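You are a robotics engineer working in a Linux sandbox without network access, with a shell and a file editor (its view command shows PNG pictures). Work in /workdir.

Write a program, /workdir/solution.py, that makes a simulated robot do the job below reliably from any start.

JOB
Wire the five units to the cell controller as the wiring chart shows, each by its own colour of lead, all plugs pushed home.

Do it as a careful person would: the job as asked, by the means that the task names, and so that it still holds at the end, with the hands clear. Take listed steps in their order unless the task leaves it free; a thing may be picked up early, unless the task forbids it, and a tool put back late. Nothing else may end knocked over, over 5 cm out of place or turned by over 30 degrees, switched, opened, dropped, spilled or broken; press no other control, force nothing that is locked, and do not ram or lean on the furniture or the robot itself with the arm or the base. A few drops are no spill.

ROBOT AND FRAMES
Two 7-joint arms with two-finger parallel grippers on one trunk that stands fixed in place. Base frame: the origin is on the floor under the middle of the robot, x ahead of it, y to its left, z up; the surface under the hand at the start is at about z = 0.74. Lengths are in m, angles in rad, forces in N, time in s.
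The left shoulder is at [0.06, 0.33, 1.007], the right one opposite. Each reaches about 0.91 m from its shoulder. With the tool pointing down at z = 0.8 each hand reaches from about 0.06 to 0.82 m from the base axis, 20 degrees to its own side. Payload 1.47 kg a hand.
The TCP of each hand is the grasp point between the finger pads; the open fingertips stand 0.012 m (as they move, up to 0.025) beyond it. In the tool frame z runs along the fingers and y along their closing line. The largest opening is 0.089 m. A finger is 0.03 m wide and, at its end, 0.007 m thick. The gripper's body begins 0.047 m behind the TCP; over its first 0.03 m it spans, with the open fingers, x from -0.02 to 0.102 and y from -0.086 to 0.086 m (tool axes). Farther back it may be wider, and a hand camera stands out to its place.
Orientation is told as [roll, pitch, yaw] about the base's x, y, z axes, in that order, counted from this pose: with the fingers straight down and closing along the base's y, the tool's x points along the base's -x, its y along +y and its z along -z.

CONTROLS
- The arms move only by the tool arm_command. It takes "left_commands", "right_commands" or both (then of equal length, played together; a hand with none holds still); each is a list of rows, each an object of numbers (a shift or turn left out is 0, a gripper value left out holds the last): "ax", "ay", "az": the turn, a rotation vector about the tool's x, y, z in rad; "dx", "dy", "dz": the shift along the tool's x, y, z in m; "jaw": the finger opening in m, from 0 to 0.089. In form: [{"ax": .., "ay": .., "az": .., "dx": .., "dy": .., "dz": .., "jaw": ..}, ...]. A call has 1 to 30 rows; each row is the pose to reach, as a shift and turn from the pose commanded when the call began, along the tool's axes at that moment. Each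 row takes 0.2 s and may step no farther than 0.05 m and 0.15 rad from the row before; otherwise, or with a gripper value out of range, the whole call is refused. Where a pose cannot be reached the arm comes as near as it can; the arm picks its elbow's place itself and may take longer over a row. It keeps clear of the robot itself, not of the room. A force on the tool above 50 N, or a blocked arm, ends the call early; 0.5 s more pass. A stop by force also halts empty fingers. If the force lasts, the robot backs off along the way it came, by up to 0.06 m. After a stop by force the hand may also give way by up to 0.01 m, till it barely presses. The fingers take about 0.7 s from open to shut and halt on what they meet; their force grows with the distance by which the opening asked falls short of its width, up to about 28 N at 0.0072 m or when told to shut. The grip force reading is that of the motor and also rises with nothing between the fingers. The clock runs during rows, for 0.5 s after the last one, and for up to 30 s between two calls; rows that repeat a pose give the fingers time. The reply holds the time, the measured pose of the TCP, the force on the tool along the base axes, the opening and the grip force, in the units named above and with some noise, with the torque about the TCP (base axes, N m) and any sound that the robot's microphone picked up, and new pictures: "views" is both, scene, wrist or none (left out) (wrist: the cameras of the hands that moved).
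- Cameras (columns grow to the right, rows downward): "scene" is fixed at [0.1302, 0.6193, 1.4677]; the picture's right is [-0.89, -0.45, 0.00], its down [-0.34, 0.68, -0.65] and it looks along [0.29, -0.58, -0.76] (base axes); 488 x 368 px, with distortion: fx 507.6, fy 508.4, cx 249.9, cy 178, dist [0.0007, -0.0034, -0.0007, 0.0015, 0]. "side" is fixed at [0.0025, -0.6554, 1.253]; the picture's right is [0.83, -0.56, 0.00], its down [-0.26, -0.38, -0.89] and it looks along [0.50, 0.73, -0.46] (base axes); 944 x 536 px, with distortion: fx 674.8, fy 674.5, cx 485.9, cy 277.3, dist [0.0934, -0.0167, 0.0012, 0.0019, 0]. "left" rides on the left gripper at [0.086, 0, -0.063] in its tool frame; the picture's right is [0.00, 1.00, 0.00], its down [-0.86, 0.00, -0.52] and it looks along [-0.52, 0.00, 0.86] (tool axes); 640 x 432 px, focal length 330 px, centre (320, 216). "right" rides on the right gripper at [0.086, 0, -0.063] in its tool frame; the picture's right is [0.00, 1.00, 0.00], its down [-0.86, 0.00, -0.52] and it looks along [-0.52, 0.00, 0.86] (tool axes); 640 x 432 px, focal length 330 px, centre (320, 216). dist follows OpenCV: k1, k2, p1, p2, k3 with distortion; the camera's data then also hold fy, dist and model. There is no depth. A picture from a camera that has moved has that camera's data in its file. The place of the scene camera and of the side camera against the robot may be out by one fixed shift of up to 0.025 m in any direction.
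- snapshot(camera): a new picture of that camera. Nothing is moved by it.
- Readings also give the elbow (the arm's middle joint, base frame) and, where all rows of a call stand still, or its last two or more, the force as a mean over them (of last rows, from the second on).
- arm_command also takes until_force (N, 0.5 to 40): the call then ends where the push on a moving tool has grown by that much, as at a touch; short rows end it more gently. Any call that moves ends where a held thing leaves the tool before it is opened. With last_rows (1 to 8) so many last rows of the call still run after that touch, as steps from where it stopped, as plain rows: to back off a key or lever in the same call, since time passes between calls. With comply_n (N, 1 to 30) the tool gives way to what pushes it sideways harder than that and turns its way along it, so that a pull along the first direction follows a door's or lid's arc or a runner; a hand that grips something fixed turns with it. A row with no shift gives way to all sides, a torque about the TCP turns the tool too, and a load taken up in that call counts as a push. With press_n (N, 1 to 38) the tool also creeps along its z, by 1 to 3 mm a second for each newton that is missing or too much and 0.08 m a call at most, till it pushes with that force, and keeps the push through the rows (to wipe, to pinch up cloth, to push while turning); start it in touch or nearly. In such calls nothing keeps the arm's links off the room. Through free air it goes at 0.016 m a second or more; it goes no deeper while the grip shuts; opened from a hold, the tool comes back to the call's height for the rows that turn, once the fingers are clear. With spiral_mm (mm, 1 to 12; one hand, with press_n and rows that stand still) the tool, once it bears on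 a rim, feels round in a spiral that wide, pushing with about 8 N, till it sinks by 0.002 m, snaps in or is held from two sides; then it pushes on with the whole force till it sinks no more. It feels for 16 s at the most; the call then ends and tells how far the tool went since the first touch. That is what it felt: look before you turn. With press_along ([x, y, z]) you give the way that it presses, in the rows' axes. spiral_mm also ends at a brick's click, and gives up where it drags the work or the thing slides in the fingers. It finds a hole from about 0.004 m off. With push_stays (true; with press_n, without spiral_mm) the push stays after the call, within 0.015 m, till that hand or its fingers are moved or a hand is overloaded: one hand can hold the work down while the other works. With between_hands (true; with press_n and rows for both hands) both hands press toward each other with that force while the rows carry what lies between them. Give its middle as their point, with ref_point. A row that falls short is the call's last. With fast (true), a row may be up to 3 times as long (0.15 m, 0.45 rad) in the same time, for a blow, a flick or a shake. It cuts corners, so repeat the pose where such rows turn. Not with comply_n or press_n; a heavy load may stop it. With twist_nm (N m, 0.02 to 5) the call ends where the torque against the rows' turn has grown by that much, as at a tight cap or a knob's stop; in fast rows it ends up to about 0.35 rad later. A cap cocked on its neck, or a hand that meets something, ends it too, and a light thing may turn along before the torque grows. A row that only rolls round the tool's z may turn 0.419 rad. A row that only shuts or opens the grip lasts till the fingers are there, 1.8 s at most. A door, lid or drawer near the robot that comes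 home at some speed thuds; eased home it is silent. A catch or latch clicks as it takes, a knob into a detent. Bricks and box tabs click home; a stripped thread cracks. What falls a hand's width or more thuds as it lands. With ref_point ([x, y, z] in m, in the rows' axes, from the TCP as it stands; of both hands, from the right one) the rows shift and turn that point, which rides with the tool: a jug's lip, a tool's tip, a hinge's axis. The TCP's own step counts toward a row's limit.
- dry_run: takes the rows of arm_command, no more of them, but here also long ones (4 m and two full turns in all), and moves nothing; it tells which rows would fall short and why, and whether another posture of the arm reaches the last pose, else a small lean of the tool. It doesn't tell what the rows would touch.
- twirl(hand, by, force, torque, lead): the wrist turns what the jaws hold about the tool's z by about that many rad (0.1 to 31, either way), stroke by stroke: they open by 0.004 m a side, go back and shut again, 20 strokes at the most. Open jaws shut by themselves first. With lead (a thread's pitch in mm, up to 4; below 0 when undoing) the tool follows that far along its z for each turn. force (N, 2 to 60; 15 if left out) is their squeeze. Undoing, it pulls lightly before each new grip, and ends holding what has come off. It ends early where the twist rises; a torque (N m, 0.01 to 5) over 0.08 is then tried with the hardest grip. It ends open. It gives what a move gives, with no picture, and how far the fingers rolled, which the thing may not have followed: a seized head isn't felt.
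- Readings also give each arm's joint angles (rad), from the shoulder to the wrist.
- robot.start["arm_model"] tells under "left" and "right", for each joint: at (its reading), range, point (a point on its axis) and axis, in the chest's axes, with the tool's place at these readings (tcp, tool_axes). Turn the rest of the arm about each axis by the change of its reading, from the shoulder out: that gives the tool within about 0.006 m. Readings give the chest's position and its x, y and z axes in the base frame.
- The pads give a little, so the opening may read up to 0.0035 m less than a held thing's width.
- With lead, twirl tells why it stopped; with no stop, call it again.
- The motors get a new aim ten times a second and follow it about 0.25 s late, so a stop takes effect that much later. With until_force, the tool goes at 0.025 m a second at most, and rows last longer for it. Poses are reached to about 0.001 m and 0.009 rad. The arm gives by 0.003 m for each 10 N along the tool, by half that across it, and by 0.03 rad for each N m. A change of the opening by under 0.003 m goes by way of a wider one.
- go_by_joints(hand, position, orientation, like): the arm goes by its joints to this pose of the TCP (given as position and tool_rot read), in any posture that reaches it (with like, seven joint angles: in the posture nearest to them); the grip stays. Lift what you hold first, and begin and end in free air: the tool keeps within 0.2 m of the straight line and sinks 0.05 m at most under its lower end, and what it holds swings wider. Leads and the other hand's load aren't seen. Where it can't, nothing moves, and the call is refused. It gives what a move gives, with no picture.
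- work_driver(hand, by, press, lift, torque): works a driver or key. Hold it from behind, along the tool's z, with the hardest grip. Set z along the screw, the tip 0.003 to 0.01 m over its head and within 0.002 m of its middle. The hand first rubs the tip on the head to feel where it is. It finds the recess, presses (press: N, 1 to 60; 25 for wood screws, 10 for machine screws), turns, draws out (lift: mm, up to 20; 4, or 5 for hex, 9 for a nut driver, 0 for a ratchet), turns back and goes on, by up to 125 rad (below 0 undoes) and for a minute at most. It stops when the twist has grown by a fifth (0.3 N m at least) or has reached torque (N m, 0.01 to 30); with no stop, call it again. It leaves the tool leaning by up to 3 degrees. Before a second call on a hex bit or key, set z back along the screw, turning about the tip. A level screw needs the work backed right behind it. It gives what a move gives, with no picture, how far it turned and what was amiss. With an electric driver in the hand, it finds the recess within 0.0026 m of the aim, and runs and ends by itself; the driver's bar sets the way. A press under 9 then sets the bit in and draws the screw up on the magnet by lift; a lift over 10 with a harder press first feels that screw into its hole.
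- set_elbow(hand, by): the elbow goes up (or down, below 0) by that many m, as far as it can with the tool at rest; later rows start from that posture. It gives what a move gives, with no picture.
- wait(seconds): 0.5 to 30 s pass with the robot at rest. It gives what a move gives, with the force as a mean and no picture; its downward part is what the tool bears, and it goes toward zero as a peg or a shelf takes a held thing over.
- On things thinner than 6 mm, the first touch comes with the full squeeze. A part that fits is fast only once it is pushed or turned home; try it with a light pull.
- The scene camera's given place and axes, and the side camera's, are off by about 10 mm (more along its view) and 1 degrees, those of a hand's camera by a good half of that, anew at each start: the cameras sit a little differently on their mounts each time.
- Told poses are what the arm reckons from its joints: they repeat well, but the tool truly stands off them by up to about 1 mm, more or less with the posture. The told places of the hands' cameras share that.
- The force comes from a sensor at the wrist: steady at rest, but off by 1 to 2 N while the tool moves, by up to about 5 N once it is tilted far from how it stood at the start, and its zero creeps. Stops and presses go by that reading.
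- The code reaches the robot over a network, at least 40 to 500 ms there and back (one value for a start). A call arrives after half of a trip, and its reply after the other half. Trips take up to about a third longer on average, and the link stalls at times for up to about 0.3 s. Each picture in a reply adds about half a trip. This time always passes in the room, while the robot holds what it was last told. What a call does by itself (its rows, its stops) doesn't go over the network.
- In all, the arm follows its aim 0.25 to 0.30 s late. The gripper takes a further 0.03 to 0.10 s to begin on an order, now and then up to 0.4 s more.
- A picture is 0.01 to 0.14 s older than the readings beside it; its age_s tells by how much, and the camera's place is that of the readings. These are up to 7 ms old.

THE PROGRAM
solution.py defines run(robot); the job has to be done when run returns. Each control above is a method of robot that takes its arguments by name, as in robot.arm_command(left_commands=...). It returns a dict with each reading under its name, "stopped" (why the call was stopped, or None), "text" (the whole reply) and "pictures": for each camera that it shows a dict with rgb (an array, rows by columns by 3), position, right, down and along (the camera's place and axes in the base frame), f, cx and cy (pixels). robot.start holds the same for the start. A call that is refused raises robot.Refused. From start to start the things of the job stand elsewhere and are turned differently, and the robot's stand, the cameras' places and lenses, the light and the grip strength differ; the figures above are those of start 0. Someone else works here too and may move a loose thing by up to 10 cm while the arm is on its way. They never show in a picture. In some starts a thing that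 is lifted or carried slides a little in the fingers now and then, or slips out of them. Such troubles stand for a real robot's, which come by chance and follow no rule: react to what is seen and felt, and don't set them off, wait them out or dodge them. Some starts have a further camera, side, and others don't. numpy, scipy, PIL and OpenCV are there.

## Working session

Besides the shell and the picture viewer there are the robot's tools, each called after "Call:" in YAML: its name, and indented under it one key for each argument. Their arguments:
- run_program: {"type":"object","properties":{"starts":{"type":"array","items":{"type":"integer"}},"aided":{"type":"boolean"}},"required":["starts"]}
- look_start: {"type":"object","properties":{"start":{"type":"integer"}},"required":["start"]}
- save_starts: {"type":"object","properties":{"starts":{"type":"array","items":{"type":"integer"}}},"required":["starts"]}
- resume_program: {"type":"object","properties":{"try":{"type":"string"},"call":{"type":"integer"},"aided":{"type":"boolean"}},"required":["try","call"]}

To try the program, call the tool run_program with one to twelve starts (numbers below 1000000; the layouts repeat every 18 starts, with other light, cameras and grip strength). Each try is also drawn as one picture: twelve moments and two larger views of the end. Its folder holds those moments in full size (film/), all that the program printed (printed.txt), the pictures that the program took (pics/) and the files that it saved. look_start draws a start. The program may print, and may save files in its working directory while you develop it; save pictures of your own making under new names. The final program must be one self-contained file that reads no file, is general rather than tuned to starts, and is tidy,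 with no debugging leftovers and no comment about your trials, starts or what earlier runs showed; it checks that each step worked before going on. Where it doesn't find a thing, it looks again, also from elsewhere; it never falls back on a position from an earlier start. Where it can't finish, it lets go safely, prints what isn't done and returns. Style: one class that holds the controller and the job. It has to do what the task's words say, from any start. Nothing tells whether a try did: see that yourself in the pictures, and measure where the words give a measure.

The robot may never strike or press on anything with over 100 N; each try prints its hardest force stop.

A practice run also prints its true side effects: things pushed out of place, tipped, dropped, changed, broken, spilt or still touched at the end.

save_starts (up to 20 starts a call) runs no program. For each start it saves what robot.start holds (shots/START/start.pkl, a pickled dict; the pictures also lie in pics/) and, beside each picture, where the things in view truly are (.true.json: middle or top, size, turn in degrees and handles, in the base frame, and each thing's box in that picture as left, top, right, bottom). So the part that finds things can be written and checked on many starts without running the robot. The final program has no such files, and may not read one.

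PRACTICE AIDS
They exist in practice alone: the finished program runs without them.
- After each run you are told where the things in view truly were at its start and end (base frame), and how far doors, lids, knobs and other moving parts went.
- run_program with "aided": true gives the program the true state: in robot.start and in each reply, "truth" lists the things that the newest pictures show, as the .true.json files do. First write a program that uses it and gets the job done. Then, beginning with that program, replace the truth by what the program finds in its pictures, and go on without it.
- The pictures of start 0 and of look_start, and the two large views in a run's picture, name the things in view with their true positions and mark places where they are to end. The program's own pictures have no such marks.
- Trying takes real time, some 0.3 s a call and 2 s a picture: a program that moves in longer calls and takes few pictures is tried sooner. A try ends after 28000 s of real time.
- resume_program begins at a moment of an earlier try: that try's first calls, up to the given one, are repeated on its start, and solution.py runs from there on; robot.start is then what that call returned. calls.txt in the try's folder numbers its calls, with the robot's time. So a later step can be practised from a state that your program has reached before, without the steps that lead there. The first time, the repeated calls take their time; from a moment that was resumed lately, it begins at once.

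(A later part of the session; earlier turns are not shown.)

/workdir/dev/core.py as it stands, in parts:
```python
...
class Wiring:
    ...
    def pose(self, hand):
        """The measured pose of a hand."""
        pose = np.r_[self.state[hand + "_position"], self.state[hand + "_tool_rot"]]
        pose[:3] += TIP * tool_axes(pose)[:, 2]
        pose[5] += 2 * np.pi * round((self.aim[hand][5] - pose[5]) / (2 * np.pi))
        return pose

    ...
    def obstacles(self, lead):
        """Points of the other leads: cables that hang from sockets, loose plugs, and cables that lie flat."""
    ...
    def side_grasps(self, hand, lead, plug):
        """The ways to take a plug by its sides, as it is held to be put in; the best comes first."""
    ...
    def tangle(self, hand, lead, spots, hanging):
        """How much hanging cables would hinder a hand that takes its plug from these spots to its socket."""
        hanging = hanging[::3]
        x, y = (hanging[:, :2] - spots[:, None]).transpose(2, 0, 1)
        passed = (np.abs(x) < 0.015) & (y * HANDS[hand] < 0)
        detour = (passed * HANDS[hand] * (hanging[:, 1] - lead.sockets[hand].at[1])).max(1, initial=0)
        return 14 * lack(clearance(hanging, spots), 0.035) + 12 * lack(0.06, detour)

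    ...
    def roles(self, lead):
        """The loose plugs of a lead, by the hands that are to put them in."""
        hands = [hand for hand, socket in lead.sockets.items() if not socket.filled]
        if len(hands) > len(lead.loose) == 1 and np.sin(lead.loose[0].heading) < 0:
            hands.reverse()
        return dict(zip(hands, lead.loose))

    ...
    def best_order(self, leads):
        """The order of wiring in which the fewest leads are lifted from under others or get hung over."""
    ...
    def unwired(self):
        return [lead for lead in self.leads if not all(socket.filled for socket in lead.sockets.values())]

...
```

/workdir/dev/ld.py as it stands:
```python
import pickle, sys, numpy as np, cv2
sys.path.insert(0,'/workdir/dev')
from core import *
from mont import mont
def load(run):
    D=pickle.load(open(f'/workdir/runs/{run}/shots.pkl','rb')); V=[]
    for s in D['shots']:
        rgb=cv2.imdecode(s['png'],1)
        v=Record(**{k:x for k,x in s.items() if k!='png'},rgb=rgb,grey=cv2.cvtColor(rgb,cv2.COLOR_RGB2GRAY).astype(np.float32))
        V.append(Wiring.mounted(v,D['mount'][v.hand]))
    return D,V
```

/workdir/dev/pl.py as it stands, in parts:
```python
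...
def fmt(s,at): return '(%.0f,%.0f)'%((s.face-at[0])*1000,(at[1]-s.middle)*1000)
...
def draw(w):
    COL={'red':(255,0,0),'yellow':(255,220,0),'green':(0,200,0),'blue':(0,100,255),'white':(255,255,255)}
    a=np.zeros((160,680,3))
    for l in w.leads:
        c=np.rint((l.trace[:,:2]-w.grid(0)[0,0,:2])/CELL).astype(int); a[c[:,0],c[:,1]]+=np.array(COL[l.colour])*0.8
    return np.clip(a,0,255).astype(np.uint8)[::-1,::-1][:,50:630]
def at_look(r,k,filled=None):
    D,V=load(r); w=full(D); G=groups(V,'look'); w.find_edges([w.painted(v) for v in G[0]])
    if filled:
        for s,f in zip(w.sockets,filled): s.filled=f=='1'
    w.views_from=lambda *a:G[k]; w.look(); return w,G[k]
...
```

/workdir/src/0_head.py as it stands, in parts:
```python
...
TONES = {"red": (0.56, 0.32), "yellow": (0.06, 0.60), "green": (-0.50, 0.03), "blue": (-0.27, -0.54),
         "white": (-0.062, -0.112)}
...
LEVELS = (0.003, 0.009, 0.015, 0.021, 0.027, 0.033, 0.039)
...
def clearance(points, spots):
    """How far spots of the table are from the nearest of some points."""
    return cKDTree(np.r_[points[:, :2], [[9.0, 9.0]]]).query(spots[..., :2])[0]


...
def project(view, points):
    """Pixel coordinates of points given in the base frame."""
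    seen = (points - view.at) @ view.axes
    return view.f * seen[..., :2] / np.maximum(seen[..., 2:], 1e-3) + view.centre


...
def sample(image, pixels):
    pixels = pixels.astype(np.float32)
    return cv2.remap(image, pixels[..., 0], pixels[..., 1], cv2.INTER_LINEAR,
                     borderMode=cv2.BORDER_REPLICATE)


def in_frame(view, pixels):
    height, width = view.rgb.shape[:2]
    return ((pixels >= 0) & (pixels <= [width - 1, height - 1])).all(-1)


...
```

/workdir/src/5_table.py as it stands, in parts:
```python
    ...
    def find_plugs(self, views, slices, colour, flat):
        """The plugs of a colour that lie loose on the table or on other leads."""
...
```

```bash
cd /workdir; cat src/2_motion.py src/3_survey.py src/4_chart.py src/5_table.py src/9_run.py
```

```text
class Wiring:
    """The controller of both arms, and the job."""

    def __init__(self, robot):
        self.robot = robot
        self.state = robot.start
        self.aim = {hand: np.zeros(6) for hand in HANDS}
        self.aim = {hand: self.pose(hand) for hand in HANDS}
        self.mount = {hand: np.zeros(6) for hand in HANDS}
        self.held = {}
        self.sockets = []
        self.leads = []
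        self.crossings = set()
        self.misses = []
        self.in_work = None
        self.edge, self.ends = -np.inf, (-np.inf, np.inf)

    # ---------------------------------------------------------------- moving

    def pose(self, hand):
        """The measured pose of a hand."""
        pose = np.r_[self.state[hand + "_position"], self.state[hand + "_tool_rot"]]
        pose[:3] += TIP * tool_axes(pose)[:, 2]
        pose[5] += 2 * np.pi * round((self.aim[hand][5] - pose[5]) / (2 * np.pi))
        return pose

    def rows(self, hand, path, jaw=None):
        """Poses as rows, which count from the pose that is commanded now."""
        start = tool_axes(self.aim[hand])
        rows = []
        for pose in path:
            axes = tool_axes(pose)
            shift = start.T @ (pose[:3] - self.aim[hand][:3] - TIP * (axes - start)[:, 2])
            values = np.r_[shift, Rotation.from_matrix(start.T @ axes).as_rotvec()]
            rows.append(dict(zip(("dx", "dy", "dz", "ax", "ay", "az"), values.tolist())))
            if jaw is not None:
                rows[-1]["jaw"] = jaw
        return rows

    def move(self, goals, jaw=None, touch=None, step=0.04, rest=0):
        """Move hands straight to their goals, stopping at a touch of that force. True if they arrive."""
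        ways = {hand: np.asarray(goal, float) - self.aim[hand] for hand, goal in goals.items()}
        count = int(max(max(np.linalg.norm(way[:3]) / step, np.abs(way[3:]).sum() / 0.14)
                        for way in ways.values())) + 1
        shares = np.minimum(np.arange(1, count + rest + 1) / count, 1)[:, None]
        paths = {hand: self.aim[hand] + shares * way for hand, way in ways.items()}
        options = {"until_force": touch} if touch else {}
        for first in range(0, len(shares), 21):
            parts = {hand: path[first:first + 21] for hand, path in paths.items()}
            rows = {hand + "_commands": self.rows(hand, part, jaw) for hand, part in parts.items()}
            self.state = self.robot.arm_command(**rows, **options)
            arrived = not self.state["stopped"]
            for hand, part in parts.items():
                miss = self.pose(hand) - part[-1]
                off = max(np.linalg.norm(miss[:3]) / 0.003, np.abs(miss[3:]).max() / 0.02)
                self.aim[hand] = self.pose(hand) if self.state["stopped"] or off > 1 else part[-1]
                arrived &= off < 3
            if not arrived:
                return False
        return True

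    def settle(self, hand, goal, **options):
        """Move a hand in free air, then take out what its pose is still off by."""
        arrived = self.move({hand: goal}, rest=1, **options)
        miss = self.pose(hand) - goal
        if arrived and (np.abs(miss[:3]).max() > 0.0007 or np.abs(miss[3:]).max() > 0.01):
            self.aim[hand] = self.pose(hand)
            arrived = self.move({hand: goal}, rest=1)
        return arrived

    def feel(self, goals, force, step=0.02):
        """Move gently, going on after a stop while that gains ground and the load stays low. True on arrival."""
        idle = np.array([self.state[hand + "_force"] for hand in goals])
        for _ in range(5):
            before = np.array([self.pose(hand) for hand in goals])
            if self.move(goals, touch=force, step=step):
                return True
            gained = np.abs([self.pose(hand) for hand in goals] - before)[:, :3].max()
            load = np.linalg.norm([self.state[hand + "_force"] for hand in goals] - idle, axis=1).max()
            if gained < 0.003 or load > force or not all(map(self.holds, self.held)):
                break
        return False

    def holds(self, hand):
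        return self.state[hand + "_gripper_width"] > 0.011

    def grip(self, hand, jaw):
        """Set a hand's jaws, and tell their opening."""
        self.move({hand: self.aim[hand]}, jaw=jaw, rest=1)
        return self.state[hand + "_gripper_width"]

    def swing(self, hand, goal):
        """Bring a raised hand to a pose, elbow out. It will have that posture again when it comes back there."""
        like = POSTURE + np.r_[np.zeros(6), HANDS[hand] * goal[5]]
        try:
            self.state = self.robot.go_by_joints(hand=hand, position=backed(goal, TIP)[:3].tolist(),
                                                 orientation=goal[3:].tolist(), like=like.tolist())
        except self.robot.Refused:
            self.move({hand: goal})
        else:
            self.aim[hand] = goal
            self.aim[hand] = self.pose(hand)

    # --------------------------------------------------------------- cameras

    def view(self, hand):
        """A new picture from a hand's camera."""
        picture = self.robot.snapshot(camera=hand)["pictures"][hand]
        rgb = np.ascontiguousarray(picture["rgb"])
        view = Record(hand=hand, rgb=rgb, grey=cv2.cvtColor(rgb, cv2.COLOR_RGB2GRAY).astype(np.float32),
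                      f=picture["f"], centre=np.array([picture["cx"], picture["cy"]]) - 0.5,
                      told_at=np.array(picture["position"]), pose=self.pose(hand),
                      told_axes=np.array([picture[name] for name in ("right", "down", "along")]).T)
        return self.mounted(view, self.mount[hand])

    @staticmethod
    def mounted(view, mount):
        """Place a view by how its camera sits on its mount."""
        view.at = view.told_at + view.told_axes @ mount[:3]
        view.axes = view.told_axes @ Rotation.from_rotvec(mount[3:]).as_matrix()
        return view

    def views_from(self, stations, origin=(0.0, 0.0), hands=tuple(HANDS)):
        """Pictures from poses given for the left hand, counted from an origin; the right mirrors them."""
        views = []
        for station in stations:
            goals = {hand: shifted(np.array(station) * [1, HANDS[hand], 1, HANDS[hand], 1, HANDS[hand]], *origin)
                     for hand in hands}
            if not self.move(goals, jaw=OPEN, rest=1):
                for hand, goal in goals.items():
                    self.move({hand: goal}, rest=1)
            views += [self.view(hand) for hand in hands]
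        return views

    # ---------------------------------------------------------------- survey

    def survey(self):
        """Find the sockets, and with their help how the cameras sit on their mounts."""
        views = self.views_from(OVERVIEWS)
        sightings = [socket for view in views for socket in find_sockets(view)]
        for offset in (0.0, 0.03, -0.03):
            seen = np.array([cast(socket.view, socket.pixel, 2, SOCKET_Z) for socket in sightings])
            if len(seen) < 3:
                near = self.views_from(OVERVIEWS, (offset - 0.04, offset))
            else:
                near = self.views_from(CLOSE_UPS, (np.median(seen[:, 0]), np.mean([min(seen[:, 1]), max(seen[:, 1])]) + offset))
            views += near
            sightings += [socket for view in near for socket in find_sockets(view)]
            for hands in (["left"], ["right"], HANDS):
                self.adjust(views, [socket for socket in sightings if socket.view.hand in hands])
            if len(self.sockets) == 2 * len(TONES):
                places = np.array([socket.at for socket in self.sockets])
                self.face, self.middle = np.median(places[:, 0]), places[[0, -1], 1].mean()
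                for socket in self.sockets:
                    socket.is_port = (np.abs(places[:, 1] - socket.at[1]) < 0.06).sum() > 1
                return views
        raise Stuck(f"{len(self.sockets)} sockets were found")

    def adjust(self, views, sightings):
        """Fit the sockets' places and the cameras' mounts to all sightings together."""
        groups = []
        for socket in sightings:
            socket.at = cast(socket.view, socket.pixel, 2, SOCKET_Z)
            gaps = [np.linalg.norm((socket.at - np.mean([seen.at for seen in group], 0)) * [0.4, 1, 1])
                    for group in groups]
            if gaps and min(gaps) < 0.022:
                groups[np.argmin(gaps)].append(socket)
            else:
                groups.append([socket])
        groups = sorted((group for group in groups if len(group) > 1), key=lambda group: -group[0].at[1])
        hands = sorted({socket.view.hand for socket in sightings})

        def misfit(values):
            mounts, places = values[:6 * len(hands)].reshape(-1, 6), values[6 * len(hands):].reshape(-1, 3)
            self.mount.update(zip(hands, mounts))
            for view in views:
                self.mounted(view, self.mount[view.hand])
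            self.sockets = [Record(at=place, flat=np.mean([socket.flat for socket in group]) > 0.5,
                                   filled=False, proud=False, pushes=0)
                            for group, place in zip(groups, places)]
            errors = [project(socket.view, place) - socket.pixel
                      for group, place in zip(groups, places) for socket in group]
            return np.r_[np.ravel(errors), np.ravel(mounts * [60, 60, 60, 30, 30, 30]), (places[:, 2] - SOCKET_Z) * 300]

        if groups:
            guess = np.r_[np.ravel([self.mount[hand] for hand in hands]), np.ravel([group[0].at for group in groups])]
            misfit(least_squares(misfit, guess, loss="soft_l1", f_scale=0.5).x)

    def read_chart(self, views):
        """Pair ports and units as the chart says. Its rows run through the ports from left to right."""
        ports = [socket for socket in self.sockets if socket.is_port]
        units = [socket for socket in self.sockets if not socket.is_port]
        if len(ports) != len(units):
            raise Stuck("the controller was not told from the units")
        near = np.array([self.face + 0.24, self.middle, TABLE + 0.11])
        for offset in (0.0, 0.06, -0.06, None):
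            names = np.array([unit_name(views, unit) for unit in units])
            readings = []
            for colours, words in itertools.chain(*[chart_readings(view, near) for view in views]):
                likeness = words @ names.T
                pairs = linear_sum_assignment(likeness, maximize=True)
                readings.append((likeness[pairs].min(), colours, pairs[1]))
            least, colours, picks = max(readings, key=lambda reading: reading[0], default=(0, [], []))
            if least > 0.5:
                break
            if offset is None:
                raise Stuck("the wiring chart could not be read")
            views = views + self.views_from(CHART_LOOKS, (self.face, self.middle + offset))
        for colour, port, pick in zip(colours, ports, picks):
            ends = sorted([port, units[pick]], key=lambda socket: -socket.at[1])
            self.leads.append(Record(colour=colour, sockets=dict(zip(HANDS, ends)), flat=port.flat, setbacks=0))

    # ---------------------------------------------------- the leads on the table

    def painted(self, view):
        """Mark in a view how much of each colour its pixels hold, and where that can be told."""
        image = cv2.GaussianBlur(view.rgb.astype(np.float32), (0, 0), 0.7)
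        pixels = np.dstack(np.meshgrid(np.arange(image.shape[1]), np.arange(image.shape[0])))
        ground, front = cast(view, pixels, 2, TABLE), cast(view, pixels, 0, self.face)
        ahead = ground[..., 0] - self.face
        strip = (ahead < -0.005) & (ahead > -0.25) & (np.abs(ground[..., 1] - self.middle) < 0.58)
        grey = (ahead > -0.002) & (np.abs(front[..., 1] - self.middle) < 0.36) | ~self.on_table(ground, 0.002)
        lit = strip & (view.grey > 0.5 * np.percentile(view.grey, 80))
        tone, brightness = chroma(image, np.median(image[lit] if lit.any() else image.reshape(-1, 3), 0))
        plain = (lit & (np.linalg.norm(tone, axis=2) < 0.07)).astype(np.float32)[..., None]
        weighted = cv2.blur(cv2.blur(np.dstack([tone * plain, plain]), (61, 61)), (61, 61))
        tone -= weighted[..., :2] / (weighted[..., 2:] + 0.02)
        depth = np.linalg.norm(tone, axis=2)
        fingers = grown(~grown((brightness > 0.42) | (depth > 0.3), 2), 4)
        view.cover, view.fingers = {}, fingers
        for colour, full in TONES.items():
            share = tone @ np.array(full, np.float32) / np.dot(full, full)
            pure = share * np.linalg.norm(full) > (0.75 if colour == "white" else 0.9) * depth
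            view.cover[colour] = np.clip((share - 0.15) / 0.7, 0, 1) * pure * ~fingers
        view.cover["blue"] *= depth > 0.22
        view.cover["white"] *= ~grey & ~grown(depth > 0.28, 2)
        view.bare = (depth < 0.06) & ~fingers
        view.known = {}
        for colour in TONES:
            others = np.any([view.cover[name] > 0.5 for name in TONES if name != colour], 0)
            hidden = fingers | (grown(others, 1) & (view.cover[colour] < 0.5))
            view.known[colour] = ~(hidden | grey if colour == "white" else hidden)
        return view

    def on_table(self, points, margin):
        """Whether points lie over the table, that far from its edges."""
        x, y = points[..., 0], points[..., 1]
        return (x > self.edge + margin) & (y > self.ends[0] + margin) & (y < self.ends[1] - margin)

    def find_edges(self, views):
        """How far the bare table reaches toward the robot and to both sides."""
        points = self.grid(0)
        bare = np.zeros(points.shape[:2], bool)
        for view in views:
            pixels = project(view, points)
            bare |= in_frame(view, pixels) & (sample(view.bare.astype(np.uint8), pixels) > 0)
        self.edge = points[bare.mean(1) > 0.3, 0, 0].min()
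        across = points[0, bare.mean(0) > 0.25, 1]
        self.ends = across.min(), across.max()

    def grid(self, height):
        """The points of the map of the table, at a height over it."""
        x, y = np.mgrid[-0.32:0:CELL, -0.68:0.68:CELL]
        return np.dstack([self.face + x, self.middle + y, np.full_like(x, TABLE + height)])

    def slice_at(self, views, height):
        """For each colour, how surely all views show it at each point of the map at that height."""
        points = self.grid(height)
        covers = {colour: [] for colour in TONES}
        for view in views:
            pixels = project(view, points)
            framed = in_frame(view, pixels)
            for colour in TONES:
                cover = sample(np.where(view.known[colour], view.cover[colour], np.nan).astype(np.float32), pixels)
                covers[colour].append(np.where(framed, cover, np.nan))
        result = {}
        for colour, stack in covers.items():
            count = np.isfinite(stack).sum(0)
            mean = np.nansum(stack, 0) / np.maximum(count, 1)
            least = np.nan_to_num(stack, nan=1.0).min(0)
            result[colour] = Record(mean=mean.astype(np.float32), least=least * (count > (height > LEVELS[0])))
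        return result

    def find_plugs(self, views, slices, colour, flat):
        """The plugs of a colour that lie loose on the table or on other leads."""
        hints = []
        for height in LEVELS[1:-1:2]:
            scores = np.array([cv2.filter2D(slices[height][colour].mean, -1, kernel, borderType=cv2.BORDER_CONSTANT)
                               for _, kernel in plug_filters()])
            best = scores.max(0)
            for i, j in np.argwhere((best == ndimage.maximum_filter(best, 13)) & (best > 0.62)):
                hints.append((best[i, j] - 4 * height, self.grid(height)[i, j],
                              plug_filters()[scores[:, i, j].argmax()][0]))
        plugs, tried = [], []
        for _, at, heading in sorted(hints, key=lambda hint: -hint[0]):
            if len(tried) > 6 or any(np.linalg.norm((at - known)[:2]) < 0.02 for known in tried):
                continue
            tried.append(at)
            fits = [fit_plug(views, colour, flat, np.r_[at, 0, 0, way], [0.01, 0.01, 0.004, 0, 0.06, 0.3])
                    for way in (heading, heading - np.pi)]
            plug = max(filter(None, fits), key=lambda fit: fit.match + 0.4 * tail_shown(views, fit), default=None)
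            if plug and plug.match > 0.65:
                place = (plug.at if plug.views > 1 else at)[:2]
                level = fit_plug(views, colour, flat, np.r_[place, TABLE + PLUG_HALF[2], 0, 0, plug.heading],
                                 [0.005, 0.005, 0, 0, 0, 0.2])
                if level and level.match > plug.match - (0.08 if colour == "white" or plug.views < 2 else 0.04):
                    plugs.append(level)
                elif plug.at[2] > TABLE + 0.003:
                    plugs.append(plug)
        return sorted(plugs, key=lambda plug: -plug.match)

    def look(self):
        """Find out how all leads lie. While a plug is missing, look from further places."""
        views = []
        for offset in (0.0, 0.09, -0.09):
            new = self.views_from(LOOKOUTS, (self.face, self.middle + offset))
            if np.isinf(self.edge):
                self.find_edges([self.painted(view) for view in new])
            views += [self.painted(view) for view in new]
            slices = {height: self.slice_at(views, height) for height in LEVELS}
            if all([self.find_lead(views, slices, lead) for lead in self.leads]):
                break
        self.drop_pins()
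        self.find_crossings(views)
        return views

    def find_lead(self, views, slices, lead):
        """Find a lead's cable and plugs, in their sockets or loose. True if both plugs are found."""
        shown = np.max([slices[height][lead.colour].least for height in LEVELS], 0) > 0.4
        pieces, count = ndimage.label(grown(shown, 2))
        sizes = np.bincount(pieces[shown], minlength=count + 1)
        lead.trace = self.grid(0.005)[shown & (sizes[pieces] >= 25)]
        for socket in lead.sockets.values():
            if socket.filled:
                self.check_seat(views, lead, socket)
        places = [seat(socket) for socket in lead.sockets.values() if socket.filled]
        lead.anchored, lead.loose = bool(places), []
        for plug in self.find_plugs(views, slices, lead.colour, lead.flat) if len(places) < 2 else []:
            if len(places) < 2 and all(np.linalg.norm(plug.at - place) > 0.015 for place in places):
                places.append(plug.at)
                lead.loose.append(plug)
        lead.loose.sort(key=lambda plug: -plug.at[1])
        return len(places) == 2

    @staticmethod
    def check_seat(views, lead, socket):
        """See whether a plug that was put in is still in its socket, and whether it stands proud of its seat."""
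        plug = fit_plug(views, lead.colour, lead.flat, np.r_[seat(socket), 0, 0, 0], [0.004, 0.001, 0.001, 0, 0.05, 0.05])
        socket.plug = plug
        socket.filled = plug.match > 0.5 if plug else all(match_socket(view, socket.at).score < 0.8 for view in views)
        socket.proud = bool(plug and socket.filled and seat(socket)[0] - plug.at[0] > (0.001 if lead.flat else 0.0023))

    def drop_pins(self):
        """Take the other leads' metal pins, which look white, out of the white lead's trace."""
        pins = [plug.at + 0.021 * turn(*plug.pose[3:])[:, 0]
                for lead in self.leads if lead.colour != "white" for plug in lead.loose]
        for lead in self.leads:
            if lead.colour == "white":
                lead.trace = lead.trace[clearance(np.reshape(pins, (-1, 3)), lead.trace) > 0.013]

    def find_crossings(self, views):
        """Note which loose lead lies across which: the lower one shows a break where they meet."""
        self.crossings = set()
        for pair in itertools.combinations([lead for lead in self.leads if not lead.anchored], 2):
            meeting = pair[0].trace[clearance(pair[1].trace, pair[0].trace) < 0.005]
            breaks = []
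            for view in views if len(meeting) else []:
                pixels = project(view, meeting)
                if in_frame(view, pixels).all():
                    window = np.zeros(view.grey.shape, bool)
                    window[tuple(pixels.astype(int).T[::-1])] = True
                    window = grown(window, 12)
                    if not view.fingers[window].any():
                        breaks.append([0.5 if lead.colour == "white" else
                                       count_pieces(window & (view.cover[lead.colour] > 0.3)) > count_pieces(window)
                                       for lead in pair])
            first, second = np.mean(breaks or [[0, 0]], 0)
            if abs(first - second) > 0.2:
                upper, lower = pair if first < second else pair[::-1]
                self.crossings.add((upper.colour, lower.colour))

    def obstacles(self, lead):
        """Points of the other leads: cables that hang from sockets, loose plugs, and cables that lie flat."""
        others = [each for each in self.leads if each is not lead]
        groups = {"hanging": [each.trace for each in others if each.anchored],
                  "plugs": [solid for each in others for plug in each.loose
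                            for solid in placed_solids(plug.flat, plug.pose)[:3]],
                  "lying": [each.trace for each in others if not each.anchored]}
        return Record(**{name: np.vstack([np.empty((0, 3))] + group) for name, group in groups.items()})



def run(robot):
    Wiring(robot).run()
```

```bash
cd /workdir; cat build.sh src/devbase.py src/exp3.py dev/pl.py; ls dev runs/018_start2014 runs/018_start2014/film
```

```text
#!/bin/bash
# usage: build.sh [experiment]   (no argument: the final program)
cd /workdir/src
if [ -z "$1" ]; then cat [0-8]_*.py 9_run.py > ../solution.py; else cat [0-8]_*.py devbase.py "$1" > ../solution.py; fi
cat [0-8]_*.py > ../dev/core.py
python3 -m py_compile ../solution.py && wc -l ../solution.py


# ======================= DEV =======================
import pickle, time as _time
_LOG = open('log.txt', 'w')
def log(*a):
    print(*[np.round(x, 4).tolist() if isinstance(x, np.ndarray) else (round(x, 4) if isinstance(x, float) else x) for x in a], file=_LOG, flush=True)
class Spy:
    def __init__(s, robot):
        s._r = robot; s.start = robot.start; s.Refused = robot.Refused; s.truth = {}; s.n = 0; s.t = 0; s.last_truth=None
    def __getattr__(s, name):
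        f = getattr(s._r, name)
        def call(**kw):
            s.n += 1
            try: r = f(**kw)
            except s.Refused as e:
                log('   #%d' % s.n, name, 'REFUSED', str(e)[:200]); raise
            if r.get('truth'): s.last_truth = r['truth']
            if name == 'snapshot': return r
            if name == 'dry_run':
                log('   #%d dry' % s.n, r['text'][:230].replace('\n', ' ')); return r
            s.t = r['t']
            hs = [h for h in HANDS if h + '_commands' in kw or kw.get('hand') == h] or list(HANDS)
            o = {k: v for k, v in kw.items() if not k.endswith('_commands') and k not in ('like', 'position', 'orientation')}
            ex = {k: v for k, v in r.items() if not k.startswith(('left', 'right', 'chest', 'stops so')) and k not in ('t', 'text', 'stopped', 'truth', 'pictures')}
            def tip(h):
                p = np.r_[r[h + '_position'], r[h + '_tool_rot']]; p[:3] += TIP * tool_axes(p)[:, 2]
                return '%s(%.4f %.4f %.4f|%.2f %.2f %.2f)F%s w%.4f J%s' % (h[0], *p, r[h + '_force'], r[h + '_gripper_width'], ','.join('%.1f' % a for a in r[h + '_joint angles']))
            log('   #%d t%.1f' % (s.n, r['t']), ' '.join(tip(h) for h in hs), o or '', (r['stopped'] or '')[:100], ex or '')
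            return r
        return call
class DevBase(Wiring):
    def __init__(s, robot):
        s.shots = []; s.tag = ''
        super().__init__(Spy(robot))
    def view(s, hand):
        v = super().view(hand)
        v.truth = s.robot.last_truth; v.n = s.robot.n
        ok, png = cv2.imencode('.png', v.rgb)
        s.shots.append(dict(tag=s.tag, n=v.n, hand=hand, png=png, f=v.f, centre=v.centre, told_at=v.told_at, told_axes=v.told_axes, pose=v.pose, truth=v.truth, jaw=s.state[hand + '_gripper_width']))
        return v
    def save(s):
        pickle.dump(dict(shots=s.shots, mount=s.mount, sockets=[(k.at, k.flat) for k in s.sockets]), open('shots.pkl', 'wb'))
class Dev(DevBase):
    def fmt(s,c,at,h,t): return '%s(%.0f,%.0f,%.0f h%.0f p%.0f)'%(c[0],(s.face-at[0])*1000,(at[1]-s.middle)*1000,(at[2]-TABLE)*1000,(np.degrees(h)+180)%360-180,t)
    def tshow(s,views,c=None):
        L=[]
        for v in views:
            for t in v.truth or []:
                if 'plug' in t['name'] and c in(None,t['name'].split()[0]) and all(q['name']!=t['name'] or np.linalg.norm(np.subtract(q['centre'],t['centre']))>0.008 for q in L): L.append(t)
        if L: log('  TRUTH',' '.join(s.fmt(t['name'],t['centre'],np.radians(t['yaw']+90),t['tilt']-90) for t in sorted(L,key=lambda t:(t['name'],-t['centre'][1]))))
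    def survey(s):
        s.tag='survey'; r=super().survey(); log('  SOCKETS',len(s.sockets),s.face,s.middle,len(r)); return r
    def read_chart(s,v):
        s.tag='chart'; super().read_chart(v); log('  CHART',[(l.colour,[[k is q for q in s.sockets].index(True) for k in l.sockets.values()]) for l in s.leads])
    def look(s,*a):
        s.tag='look'; V=super().look(*a); s.tshow(V)
        log('  FOUND',' '.join(s.fmt(p.colour,p.at,p.heading,np.degrees(p.pitch))+'%.2f'%p.match for l in sorted(s.leads,key=lambda l:l.colour) for p in sorted(l.loose,key=lambda p:-p.at[1])),'filled',''.join(str(int(k.filled)) for k in s.sockets),'over',[a[0]+b[0] for a,b in sorted(s.crossings)],'views',len(V))
        log('  SEATS',' '.join('-' if not k.filled else 'None' if not k.plug else '%.1f'%((seat(k)[0]-k.plug.at[0])*1000) for k in s.sockets))
        return V
    def next_step(s):
        st=super().next_step()
        if st and st.func.__name__=='push_again': log('== t%.0f'%s.robot.t,'push',st.args[0].colour,st.args[1])
        elif st:
            a=st.args
            log('== t%.0f'%s.robot.t,st.func.__name__,a[0].colour,' '.join('%s %s roll %.0f lean %.2f cost %.2f %s'%(h,'end' if g.jaw>0.03 else 'side',np.degrees(g.pose[3]),g.lean,g.cost,s.fmt(g.plug.colour,g.plug.at,g.plug.heading,0)) for h,g in a[1].items()),'to %s %.2f'%(s.fmt('>',a[2].at,a[2].angles[2],0),a[2].cost) if len(a)>2 else '')
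        else: log('== t%.0f end'%s.robot.t)
        return st
    def second_look(s,h,g):
        s.tag='above'; p=g.pose.copy(); r=super().second_look(h,g)
        log('  SECOND',h,r and ((g.pose-p)[:3]*1000).round(1).tolist() or None); return r
    def take(s,h,g):
        r=super().take(h,g); log('  TAKE',h,r,s.state[h+'_gripper_width'],g.offset); return r
    def put_back(s,*a):
        log('  PUTBACK'); return super().put_back(*a)
    def feel(s,g,f,**o):
        r=super().feel(g,f,**o)
        if not r and s.held and not o: log('  BLOCKED',list(g),f,[s.holds(h) for h in g])
        return r
    def push_in(s,h,k,sp):
        if s.robot.start.get('truth') is not None:
            s.tag='pre'; v=s.view(h); s.tshow([v],s.held[h].plug.colour); log('  socket',((k.at-[s.face,s.middle,TABLE])*1000).round(1))
        r=super().push_in(h,k,sp); log('  INSERT',h,r); return r
def run(robot):
    d = Dev(robot)
    try: d.run()
    except Exception:
        import traceback; log(traceback.format_exc()); print('CRASH')
    finally: d.save()
from ev import *
MAP={'blue':(0,2),'green':(3,7),'yellow':(1,4),'white':(5,9),'red':(6,8)}
def full(D):
    w=job(D); w.misses=[]; w.in_work=None; w.held={}
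    w.leads=[Record(colour=c,sockets=dict(zip(HANDS,[w.sockets[k] for k in ks])),flat=c=='blue',loose=[],setbacks=0) for c,ks in MAP.items()]
    return w
def fmt(s,at): return '(%.0f,%.0f)'%((s.face-at[0])*1000,(at[1]-s.middle)*1000)
def say(w,st):
    if not st: return 'none'
    a=st.args
    if st.func.__name__=='push_again': return 'push %s %s'%(a[0].colour,a[1])
    return ' '.join([st.func.__name__,a[0].colour]+['%s %s r%.0f l%.2f c%.2f %s'%(h,'end' if g.jaw>0.03 else 'side',np.degrees(g.pose[3]),g.lean,g.cost,fmt(w,g.plug.at)) for h,g in a[1].items()]+(['to %s y%.2f c%.2f'%(fmt(w,a[2].at),a[2].angles[2],a[2].cost)] if len(a)>2 else []))
def draw(w):
    COL={'red':(255,0,0),'yellow':(255,220,0),'green':(0,200,0),'blue':(0,100,255),'white':(255,255,255)}
    a=np.zeros((160,680,3))
    for l in w.leads:
        c=np.rint((l.trace[:,:2]-w.grid(0)[0,0,:2])/CELL).astype(int); a[c[:,0],c[:,1]]+=np.array(COL[l.colour])*0.8
    return np.clip(a,0,255).astype(np.uint8)[::-1,::-1][:,50:630]
def at_look(r,k,filled=None):
    D,V=load(r); w=full(D); G=groups(V,'look'); w.find_edges([w.painted(v) for v in G[0]])
    if filled:
        for s,f in zip(w.sockets,filled): s.filled=f=='1'
    w.views_from=lambda *a:G[k]; w.look(); return w,G[k]
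if __name__=='__main__':
  ims=[]
  for a in sys.argv[1:]:
    r,k,f=(a.split(':')+['0',''])[:3] if ':' in a else (a,0,'')
    t=time.time(); w,G=at_look(r,int(k),f if len(f)==10 else None); t1=time.time(); st=w.next_step(); ims.append(draw(w))
    print(a,'%.1f %.1f'%(t1-t,time.time()-t1),[a[0]+b[0] for a,b in sorted(w.crossings)],say(w,st),[l.colour[0]+fmt(w,p.at) for l in w.leads for p in l.loose])
  mont(ims,3,'/workdir/tmp/a.png',1.0,labels=sys.argv[1:])
dev:
base.py
ch.py
ch2.py
col.py
core.py
ev.py
fs.py
geo0.py
hard.py
kin.py
lay.py
ld.py
lp.py
mont.py
mp.py
om.py
orders.py
pl.py
seat.py
sock.py
sv.py

runs/018_start2014:
calls.txt
film
film.png
log.txt
pics
printed.txt
shots.pkl
solution.py

runs/018_start2014/film:
00_0s.png
01_66s.png
02_99s.png
03_172s.png
04_268s.png
05_423s.png
06_598s.png
07_823s.png
08_1015s.png
09_1250s.png
10_1463s.png
11_1771s.png
```

View /workdir/runs/018_start2014/film.png

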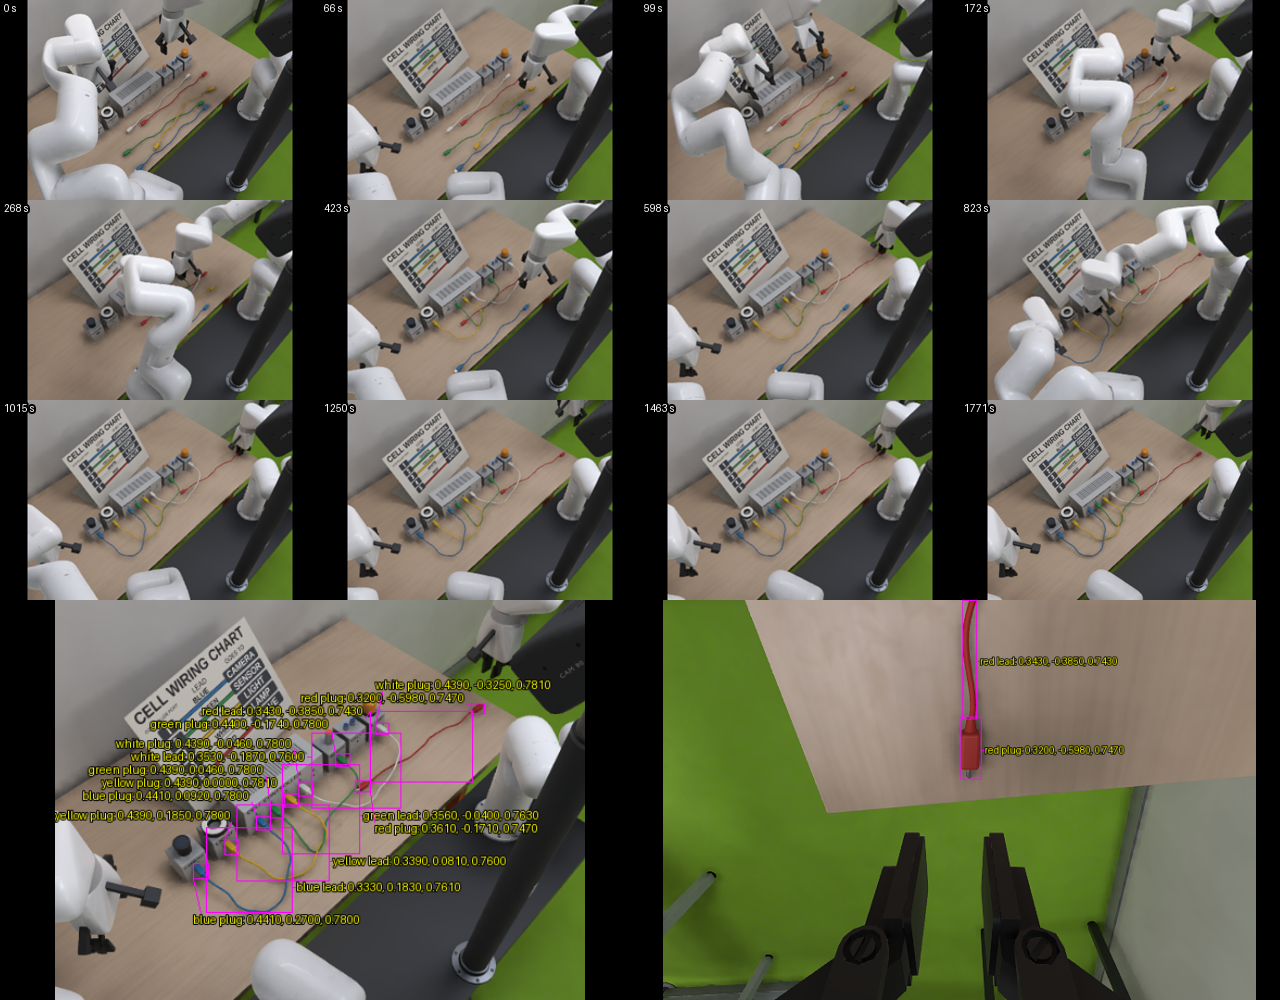

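```bash
cd /workdir/dev; python3 pl.py 018_start2014:0 018_start2014:4:0101110101 018_start2014:5:0101110101 018_start2014:6:0101110101 2>&1 | tail; cat ev.py; cat orders.py
```

```text
018_start2014:0 6.3 0.1 ['yg'] shift white right end r0 l-0.35 c0.08 (39,-250) to (65,-250) y0.01 c0.04 ['b(240,268)', 'b(236,-161)', 'g(149,260)', 'g(203,-164)', 'y(218,148)', 'y(183,-269)', 'w(70,179)', 'w(39,-250)', 'r(88,109)', 'r(92,-320)']
018_start2014:4:0101110101 5.2 0.6 [] shift red right side r0 l0.00 c0.60 (92,-319) to (110,-580) y-1.61 c0.48 ['b(240,268)', 'b(236,-161)', 'r(88,109)', 'r(92,-319)']
018_start2014:5:0101110101 4.4 0.5 [] shift red right side r0 l0.00 c0.00 (108,-579) to (120,-570) y-1.63 c0.40 ['b(240,268)', 'b(236,-161)', 'r(94,-151)', 'r(108,-579)']
018_start2014:6:0101110101 4.3 0.5 [] shift red right side r0 l0.00 c0.00 (118,-569) to (130,-580) y-1.65 c0.39 ['b(240,268)', 'b(236,-161)', 'r(93,-142)', 'r(118,-569)']
import sys,time; sys.path.insert(0,'/workdir/dev')
from ld import *
def job(D):
    w=Wiring.__new__(Wiring); P=np.array([a for a,f in D['sockets']])
    w.sockets=[Record(at=a,flat=f,filled=False,proud=False,pushes=0,is_port=(abs(P[:,1]-a[1])<0.06).sum()>1) for a,f in D['sockets']]
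    w.face,w.middle=np.median(P[:,0]),P[[0,-1],1].mean(); w.edge,w.ends=-np.inf,(-np.inf,np.inf); return w
def groups(V,tag):
    G=[];last=None
    for k,v in enumerate(V):
        if v.tag==tag:
            if last!=k-1 or len(G[-1])==6: G.append([])
            G[-1].append(v); last=k
    return G
def truth(views):
    T=[]
    for v in views:
        for t in v.truth or []:
            if 'plug' in t['name']:
                p=Record(colour=t['name'].split()[0],at=np.array(t['centre']),heading=np.radians(t['yaw']+90),tilt=t['tilt'])
                if all(q.colour!=p.colour or np.linalg.norm(p.at-q.at)>0.01 for q in T): T.append(p)
    return T
def err(p,T):
    t=min([t for t in T if t.colour==p.colour],key=lambda t:np.linalg.norm(t.at-p.at),default=None)
    if t is None: return 'no truth',None
    e=turn(0,0,t.heading).T@(p.at-t.at)*1000
    return '%s m%.2f v%d (%.1f %.1f %.1f h%.0f p%.0f/%d)'%(p.colour[0],p.match,p.views,*e,np.degrees((p.heading-t.heading+np.pi)%(2*np.pi)-np.pi),np.degrees(p.pitch),t.tilt-90),t
if __name__=='__main__':
  for r in sys.argv[1:]:
    D,V=load(r); w=job(D)
    for G in groups(V,'look'):
        if w.edge<0: w.find_edges([w.painted(v) for v in G]); print('edge',round(w.face-w.edge,3),np.round(np.array(w.ends)-w.middle,3))
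        t0=time.time(); G=[w.painted(v) for v in G]; t1=time.time()
        S={h:w.slice_at(G,h) for h in LEVELS}; t2=time.time()
        P=[p for c in TONES for p in w.find_plugs(G,S,c,c=='blue')]; T=truth(G)
        E=[err(p,T) for p in P]
        print(r,G[0].n,'t %.1f %.1f %.1f'%(t1-t0,t2-t1,time.time()-t2),' '.join(e[0] for e,p in zip(E,P) if p.colour=='white' or p.match<0.8 or e[1] is None or np.linalg.norm(p.at-e[1].at)>0.003+0.002*p.flat or abs(np.sin((p.heading-e[1].heading)/2))>0.04),len(P),'MISSED',[(t.colour,t.at.tolist()) for t in T if t.at[2]<0.775 and not any(e[1] is t for e in E)])
from pl import *
import json
from hard import LAY,fake
X={10:['gw','yb'],11:['rw','yb'],12:['gr','gw','gy','wy'],14:['by'],15:['wr'],3:['yr','yg','rg'],2:['yg'],8:['yg'],9:['wg','yb'],16:['yg'],17:['wg','wr'],6:['gr','gw','rw']}
N={c[0]:c for c in MAP}
for s in range(18):
    w=fake(s); w.misses=[]; w.in_work=None; T={}
    for c in('scene','left','right','side'):
        try: t=json.load(open(f'/workdir/shots/{s}/pics/000_{c}.true.json'))['things']
        except: continue
        for p in t:
            if 'plug' in p['name']: T[(p['name'].split()[0],abs(p['yaw'])<90)]=Record(at=np.array(p['centre']),heading=np.radians(p['yaw']+90))
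    w.leads=[Record(colour=c,sockets=dict(zip(HANDS,[w.sockets[k] for k in ks])),flat=c=='blue',loose=[T[c,True],T[c,False]],setbacks=0,anchored=False) for c,ks in MAP.items()]
    w.crossings={(N[a],N[b]) for a,b in X.get(s,[])}
    o=w.best_order(w.leads)
    print(s,X.get(s,''),' '.join(l.colour[0]+''.join('%s%.1f'%(h[0].upper(),t) for h,p in w.roles(l).items() for t in [max([0]+[w.tangle(h,l,p.at[None,:2],w.hang(e))[0] for e in o[:k]])] if t>0.1) for k,l in enumerate(o)))
```

```bash
cd /workdir/dev; cat > p2.py <<'EOF'
from pl import *
for k in (4,5):
    w,G=at_look('018_start2014',k,'0101110101')
    lead=[l for l in w.leads if l.colour=='red'][0]
    ob=w.obstacles(lead)
    for hand,plug in w.roles(lead).items():
        print(k,hand,fmt(w,plug.at),'clear %.3f'%clearance(ob.hanging,plug.at[None])[0],'tangle',w.tangle(hand,lead,plug.at[None,:2],ob.hanging),[ (round(g.cost,2),round(np.degrees(g.pose[3]))) for g in w.side_grasps(hand,lead,plug)[:2]])
    print([l.colour for l in w.best_order(w.unwired())])
    im=draw(w); cv2.imwrite('/workdir/tmp/a%d.png'%k,cv2.resize(im[...,::-1],None,fx=2,fy=2,interpolation=cv2.INTER_NEAREST))
a=[cv2.imread('/workdir/tmp/a%d.png'%k) for k in (4,5)]
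cv2.imwrite('/workdir/tmp/a.png',np.vstack(a))
EOF
python3 p2.py; python3 orders.py
```

```text
4 left (88,109) clear 0.013 tangle [1.5186341] [(np.float64(0.6), 0), (np.float64(0.69), 5)]
4 right (92,-319) clear 0.014 tangle [0.55484027] [(np.float64(0.6), 0), (np.float64(0.69), 5)]
['red', 'blue']
5 left (94,-151) clear 0.001 tangle [0.46995211] [(np.float64(0.6), 0), (np.float64(0.69), 5)]
5 right (108,-579) clear 0.286 tangle [0.0429598] [(np.float64(0.0), 0), (np.float64(0.09), 5)]
['red', 'blue']
0  r w gR0.2 yR1.9 b
1  w r gR0.3 y b
2 ['yg'] r w yR1.9 gR0.4 b
3 ['yr', 'yg', 'rg'] w r gR0.5 yR3.5 b
4  w g y rL0.8 b
5  r w gR0.1 bR3.0 y
6 ['gr', 'gw', 'rw'] r wR0.2 g y b
7  w rR0.2 gR0.3 y b
8 ['yg'] w rR0.2 gR0.5 yR0.9 b
9 ['wg', 'yb'] r w gR0.2 y b
10 ['gw', 'yb'] r gR0.4 wL0.3 yR3.0 b
11 ['rw', 'yb'] r w gR0.4 yR1.8 b
12 ['gr', 'gw', 'gy', 'wy'] g wL0.4 y rL0.9R0.2 b
13  r w gR0.3 yR1.9 b
14 ['by'] r w gR0.4 b yR1.6
15 ['wr'] w r gR0.4 yR2.0 b
16 ['yg'] w g y rL0.9 b
17 ['wg', 'wr'] w r g y b
```

View /workdir/tmp/a.png

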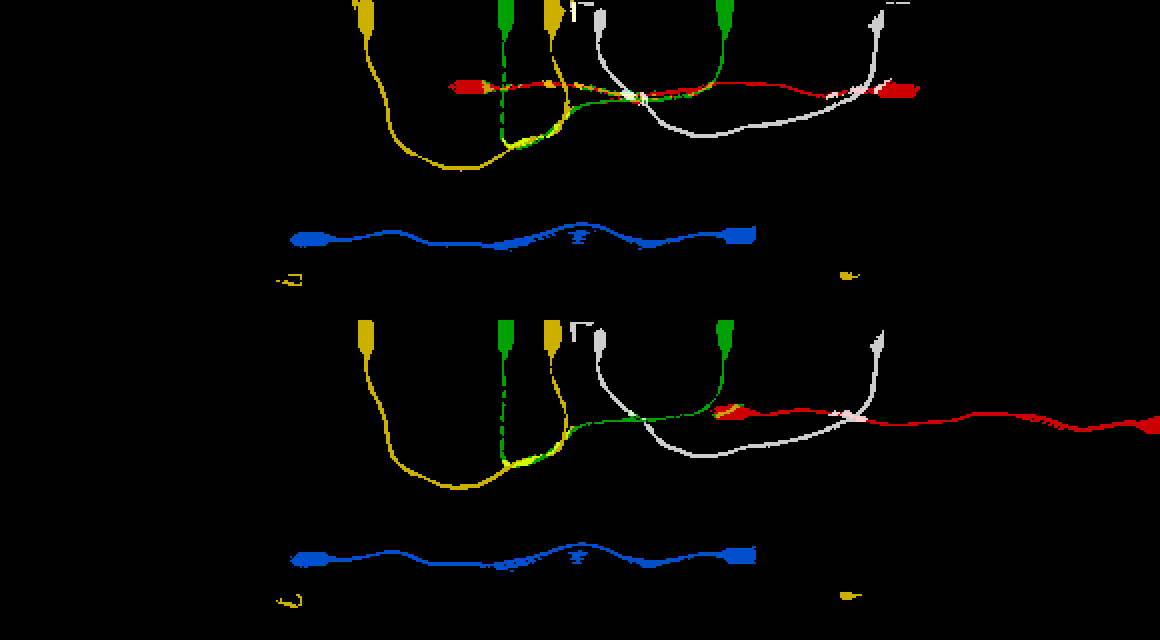

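```bash
cd /workdir; cp -r src tmp/src_v018; python3 - <<'EOF'
import re
p='src/5_table.py'; s=open(p).read()
old=s[s.index("        covers = {colour: [] for colour in TONES}\n"):s.index("    def find_plugs(")]
new='''        covers, framing = {colour: [] for colour in TONES}, 0
        for view in views:
            pixels = project(view, points)
            framed = in_frame(view, pixels)
            framing = framing + framed
            for colour in TONES:
                cover = sample(np.where(view.known[colour], view.cover[colour], np.nan).astype(np.float32), pixels)
                covers[colour].append(np.where(framed, cover, np.nan))
        result = {}
        for colour, stack in covers.items():
            count = np.isfinite(stack).sum(0)
            mean = np.nansum(stack, 0) / np.maximum(count, 1)
            least = np.nan_to_num(stack, nan=1.0).min(0)
            enough = count > np.maximum(1, framing / 2) * (height > LEVELS[0])
            result[colour] = Record(mean=mean.astype(np.float32), least=least * enough)
        return result

'''
s=s.replace(old,new)
open(p,'w').write(s)
EOF
./build.sh exp3.py; cd dev; python3 p2.py
```

```text
1272 ../solution.py
4 left (88,109) clear 0.031 tangle [1.0497401] [(np.float64(0.0), 0), (np.float64(0.09), 5)]
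4 right (92,-319) clear 0.014 tangle [0.55484027] [(np.float64(0.6), 0), (np.float64(0.69), 5)]
['red', 'blue']
5 left (94,-151) clear 0.001 tangle [0.44608659] [(np.float64(0.6), 0), (np.float64(0.69), 5)]
5 right (108,-579) clear 0.286 tangle [0.0429598] [(np.float64(0.0), 0), (np.float64(0.09), 5)]
['red', 'blue']
```

View /workdir/tmp/a.png

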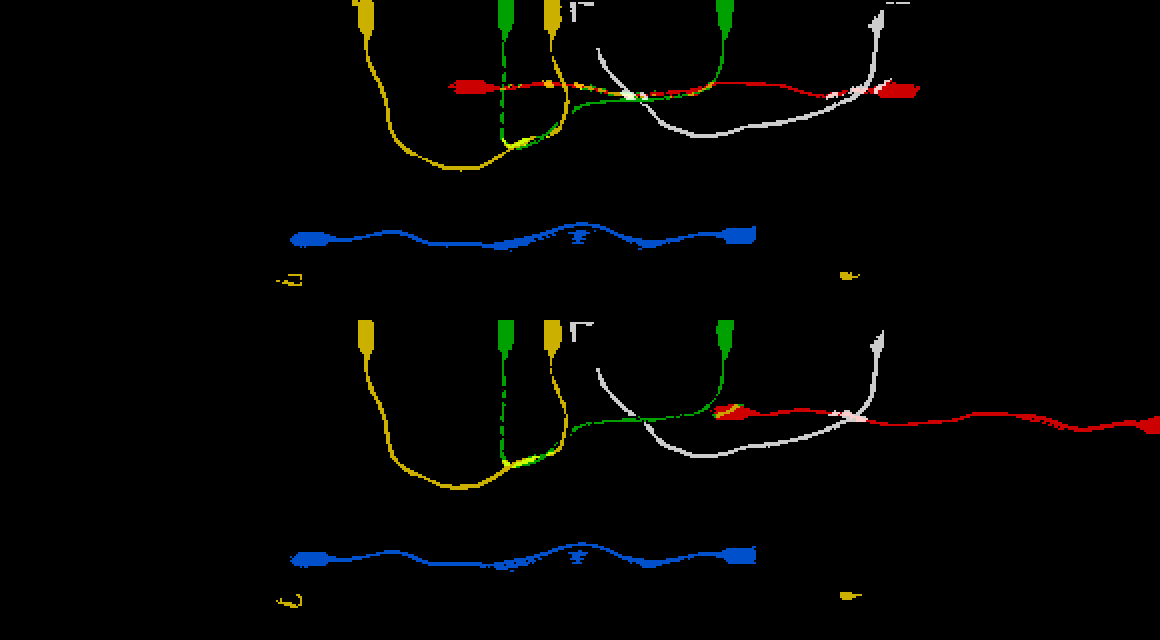

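```bash
cd /workdir; python3 - <<'EOF'
p='src/5_table.py'; s=open(p).read()
old=s[s.index("        covers, framing = {colour: [] for colour in TONES}, 0\n"):s.index("    def find_plugs(")]
new='''        covers = {colour: [] for colour in TONES}
        for view in views:
            pixels = project(view, points)
            framed = in_frame(view, pixels)
            for colour in TONES:
                cover = sample(np.where(view.known[colour], view.cover[colour], np.nan).astype(np.float32), pixels)
                covers[colour].append(np.where(framed, cover, np.nan))
        votes = {colour: (np.array(stack) > 0.4).sum(0) for colour, stack in covers.items()}
        result = {}
        for colour, stack in covers.items():
            count = np.isfinite(stack).sum(0)
            agreed = (votes[colour] == count) & (count > (height > LEVELS[0])) & (count >= np.max([*votes.values()], 0))
            result[colour] = Record(mean=(np.nansum(stack, 0) / np.maximum(count, 1)).astype(np.float32), agreed=agreed)
        return result

'''
s=s.replace(old,new)
s=s.replace("shown = np.max([slices[height][lead.colour].least for height in LEVELS], 0) > 0.4","shown = np.any([slices[height][lead.colour].agreed for height in LEVELS], 0)")
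s=s.replace('''"""For each colour, how surely all views show it at each point of the map at that height."""''','''"""For each colour, how much the views show of it on the map at that height, and where they agree on it."""''')
open(p,'w').write(s)
EOF
./build.sh exp3.py; cd dev; python3 p2.py
```

```text
1270 ../solution.py
4 left (88,109) clear 0.016 tangle [1.40015249] [(np.float64(0.6), 0), (np.float64(0.69), 5)]
4 right (92,-319) clear 0.014 tangle [0.64834139] [(np.float64(0.6), 0), (np.float64(0.69), 5)]
['red', 'blue']
5 left (94,-151) clear 0.018 tangle [0.20057925] [(np.float64(0.0), 0), (np.float64(0.09), 5)]
5 right (108,-579) clear 0.286 tangle [0.] [(np.float64(0.0), 0), (np.float64(0.09), 5)]
['red', 'blue']
```

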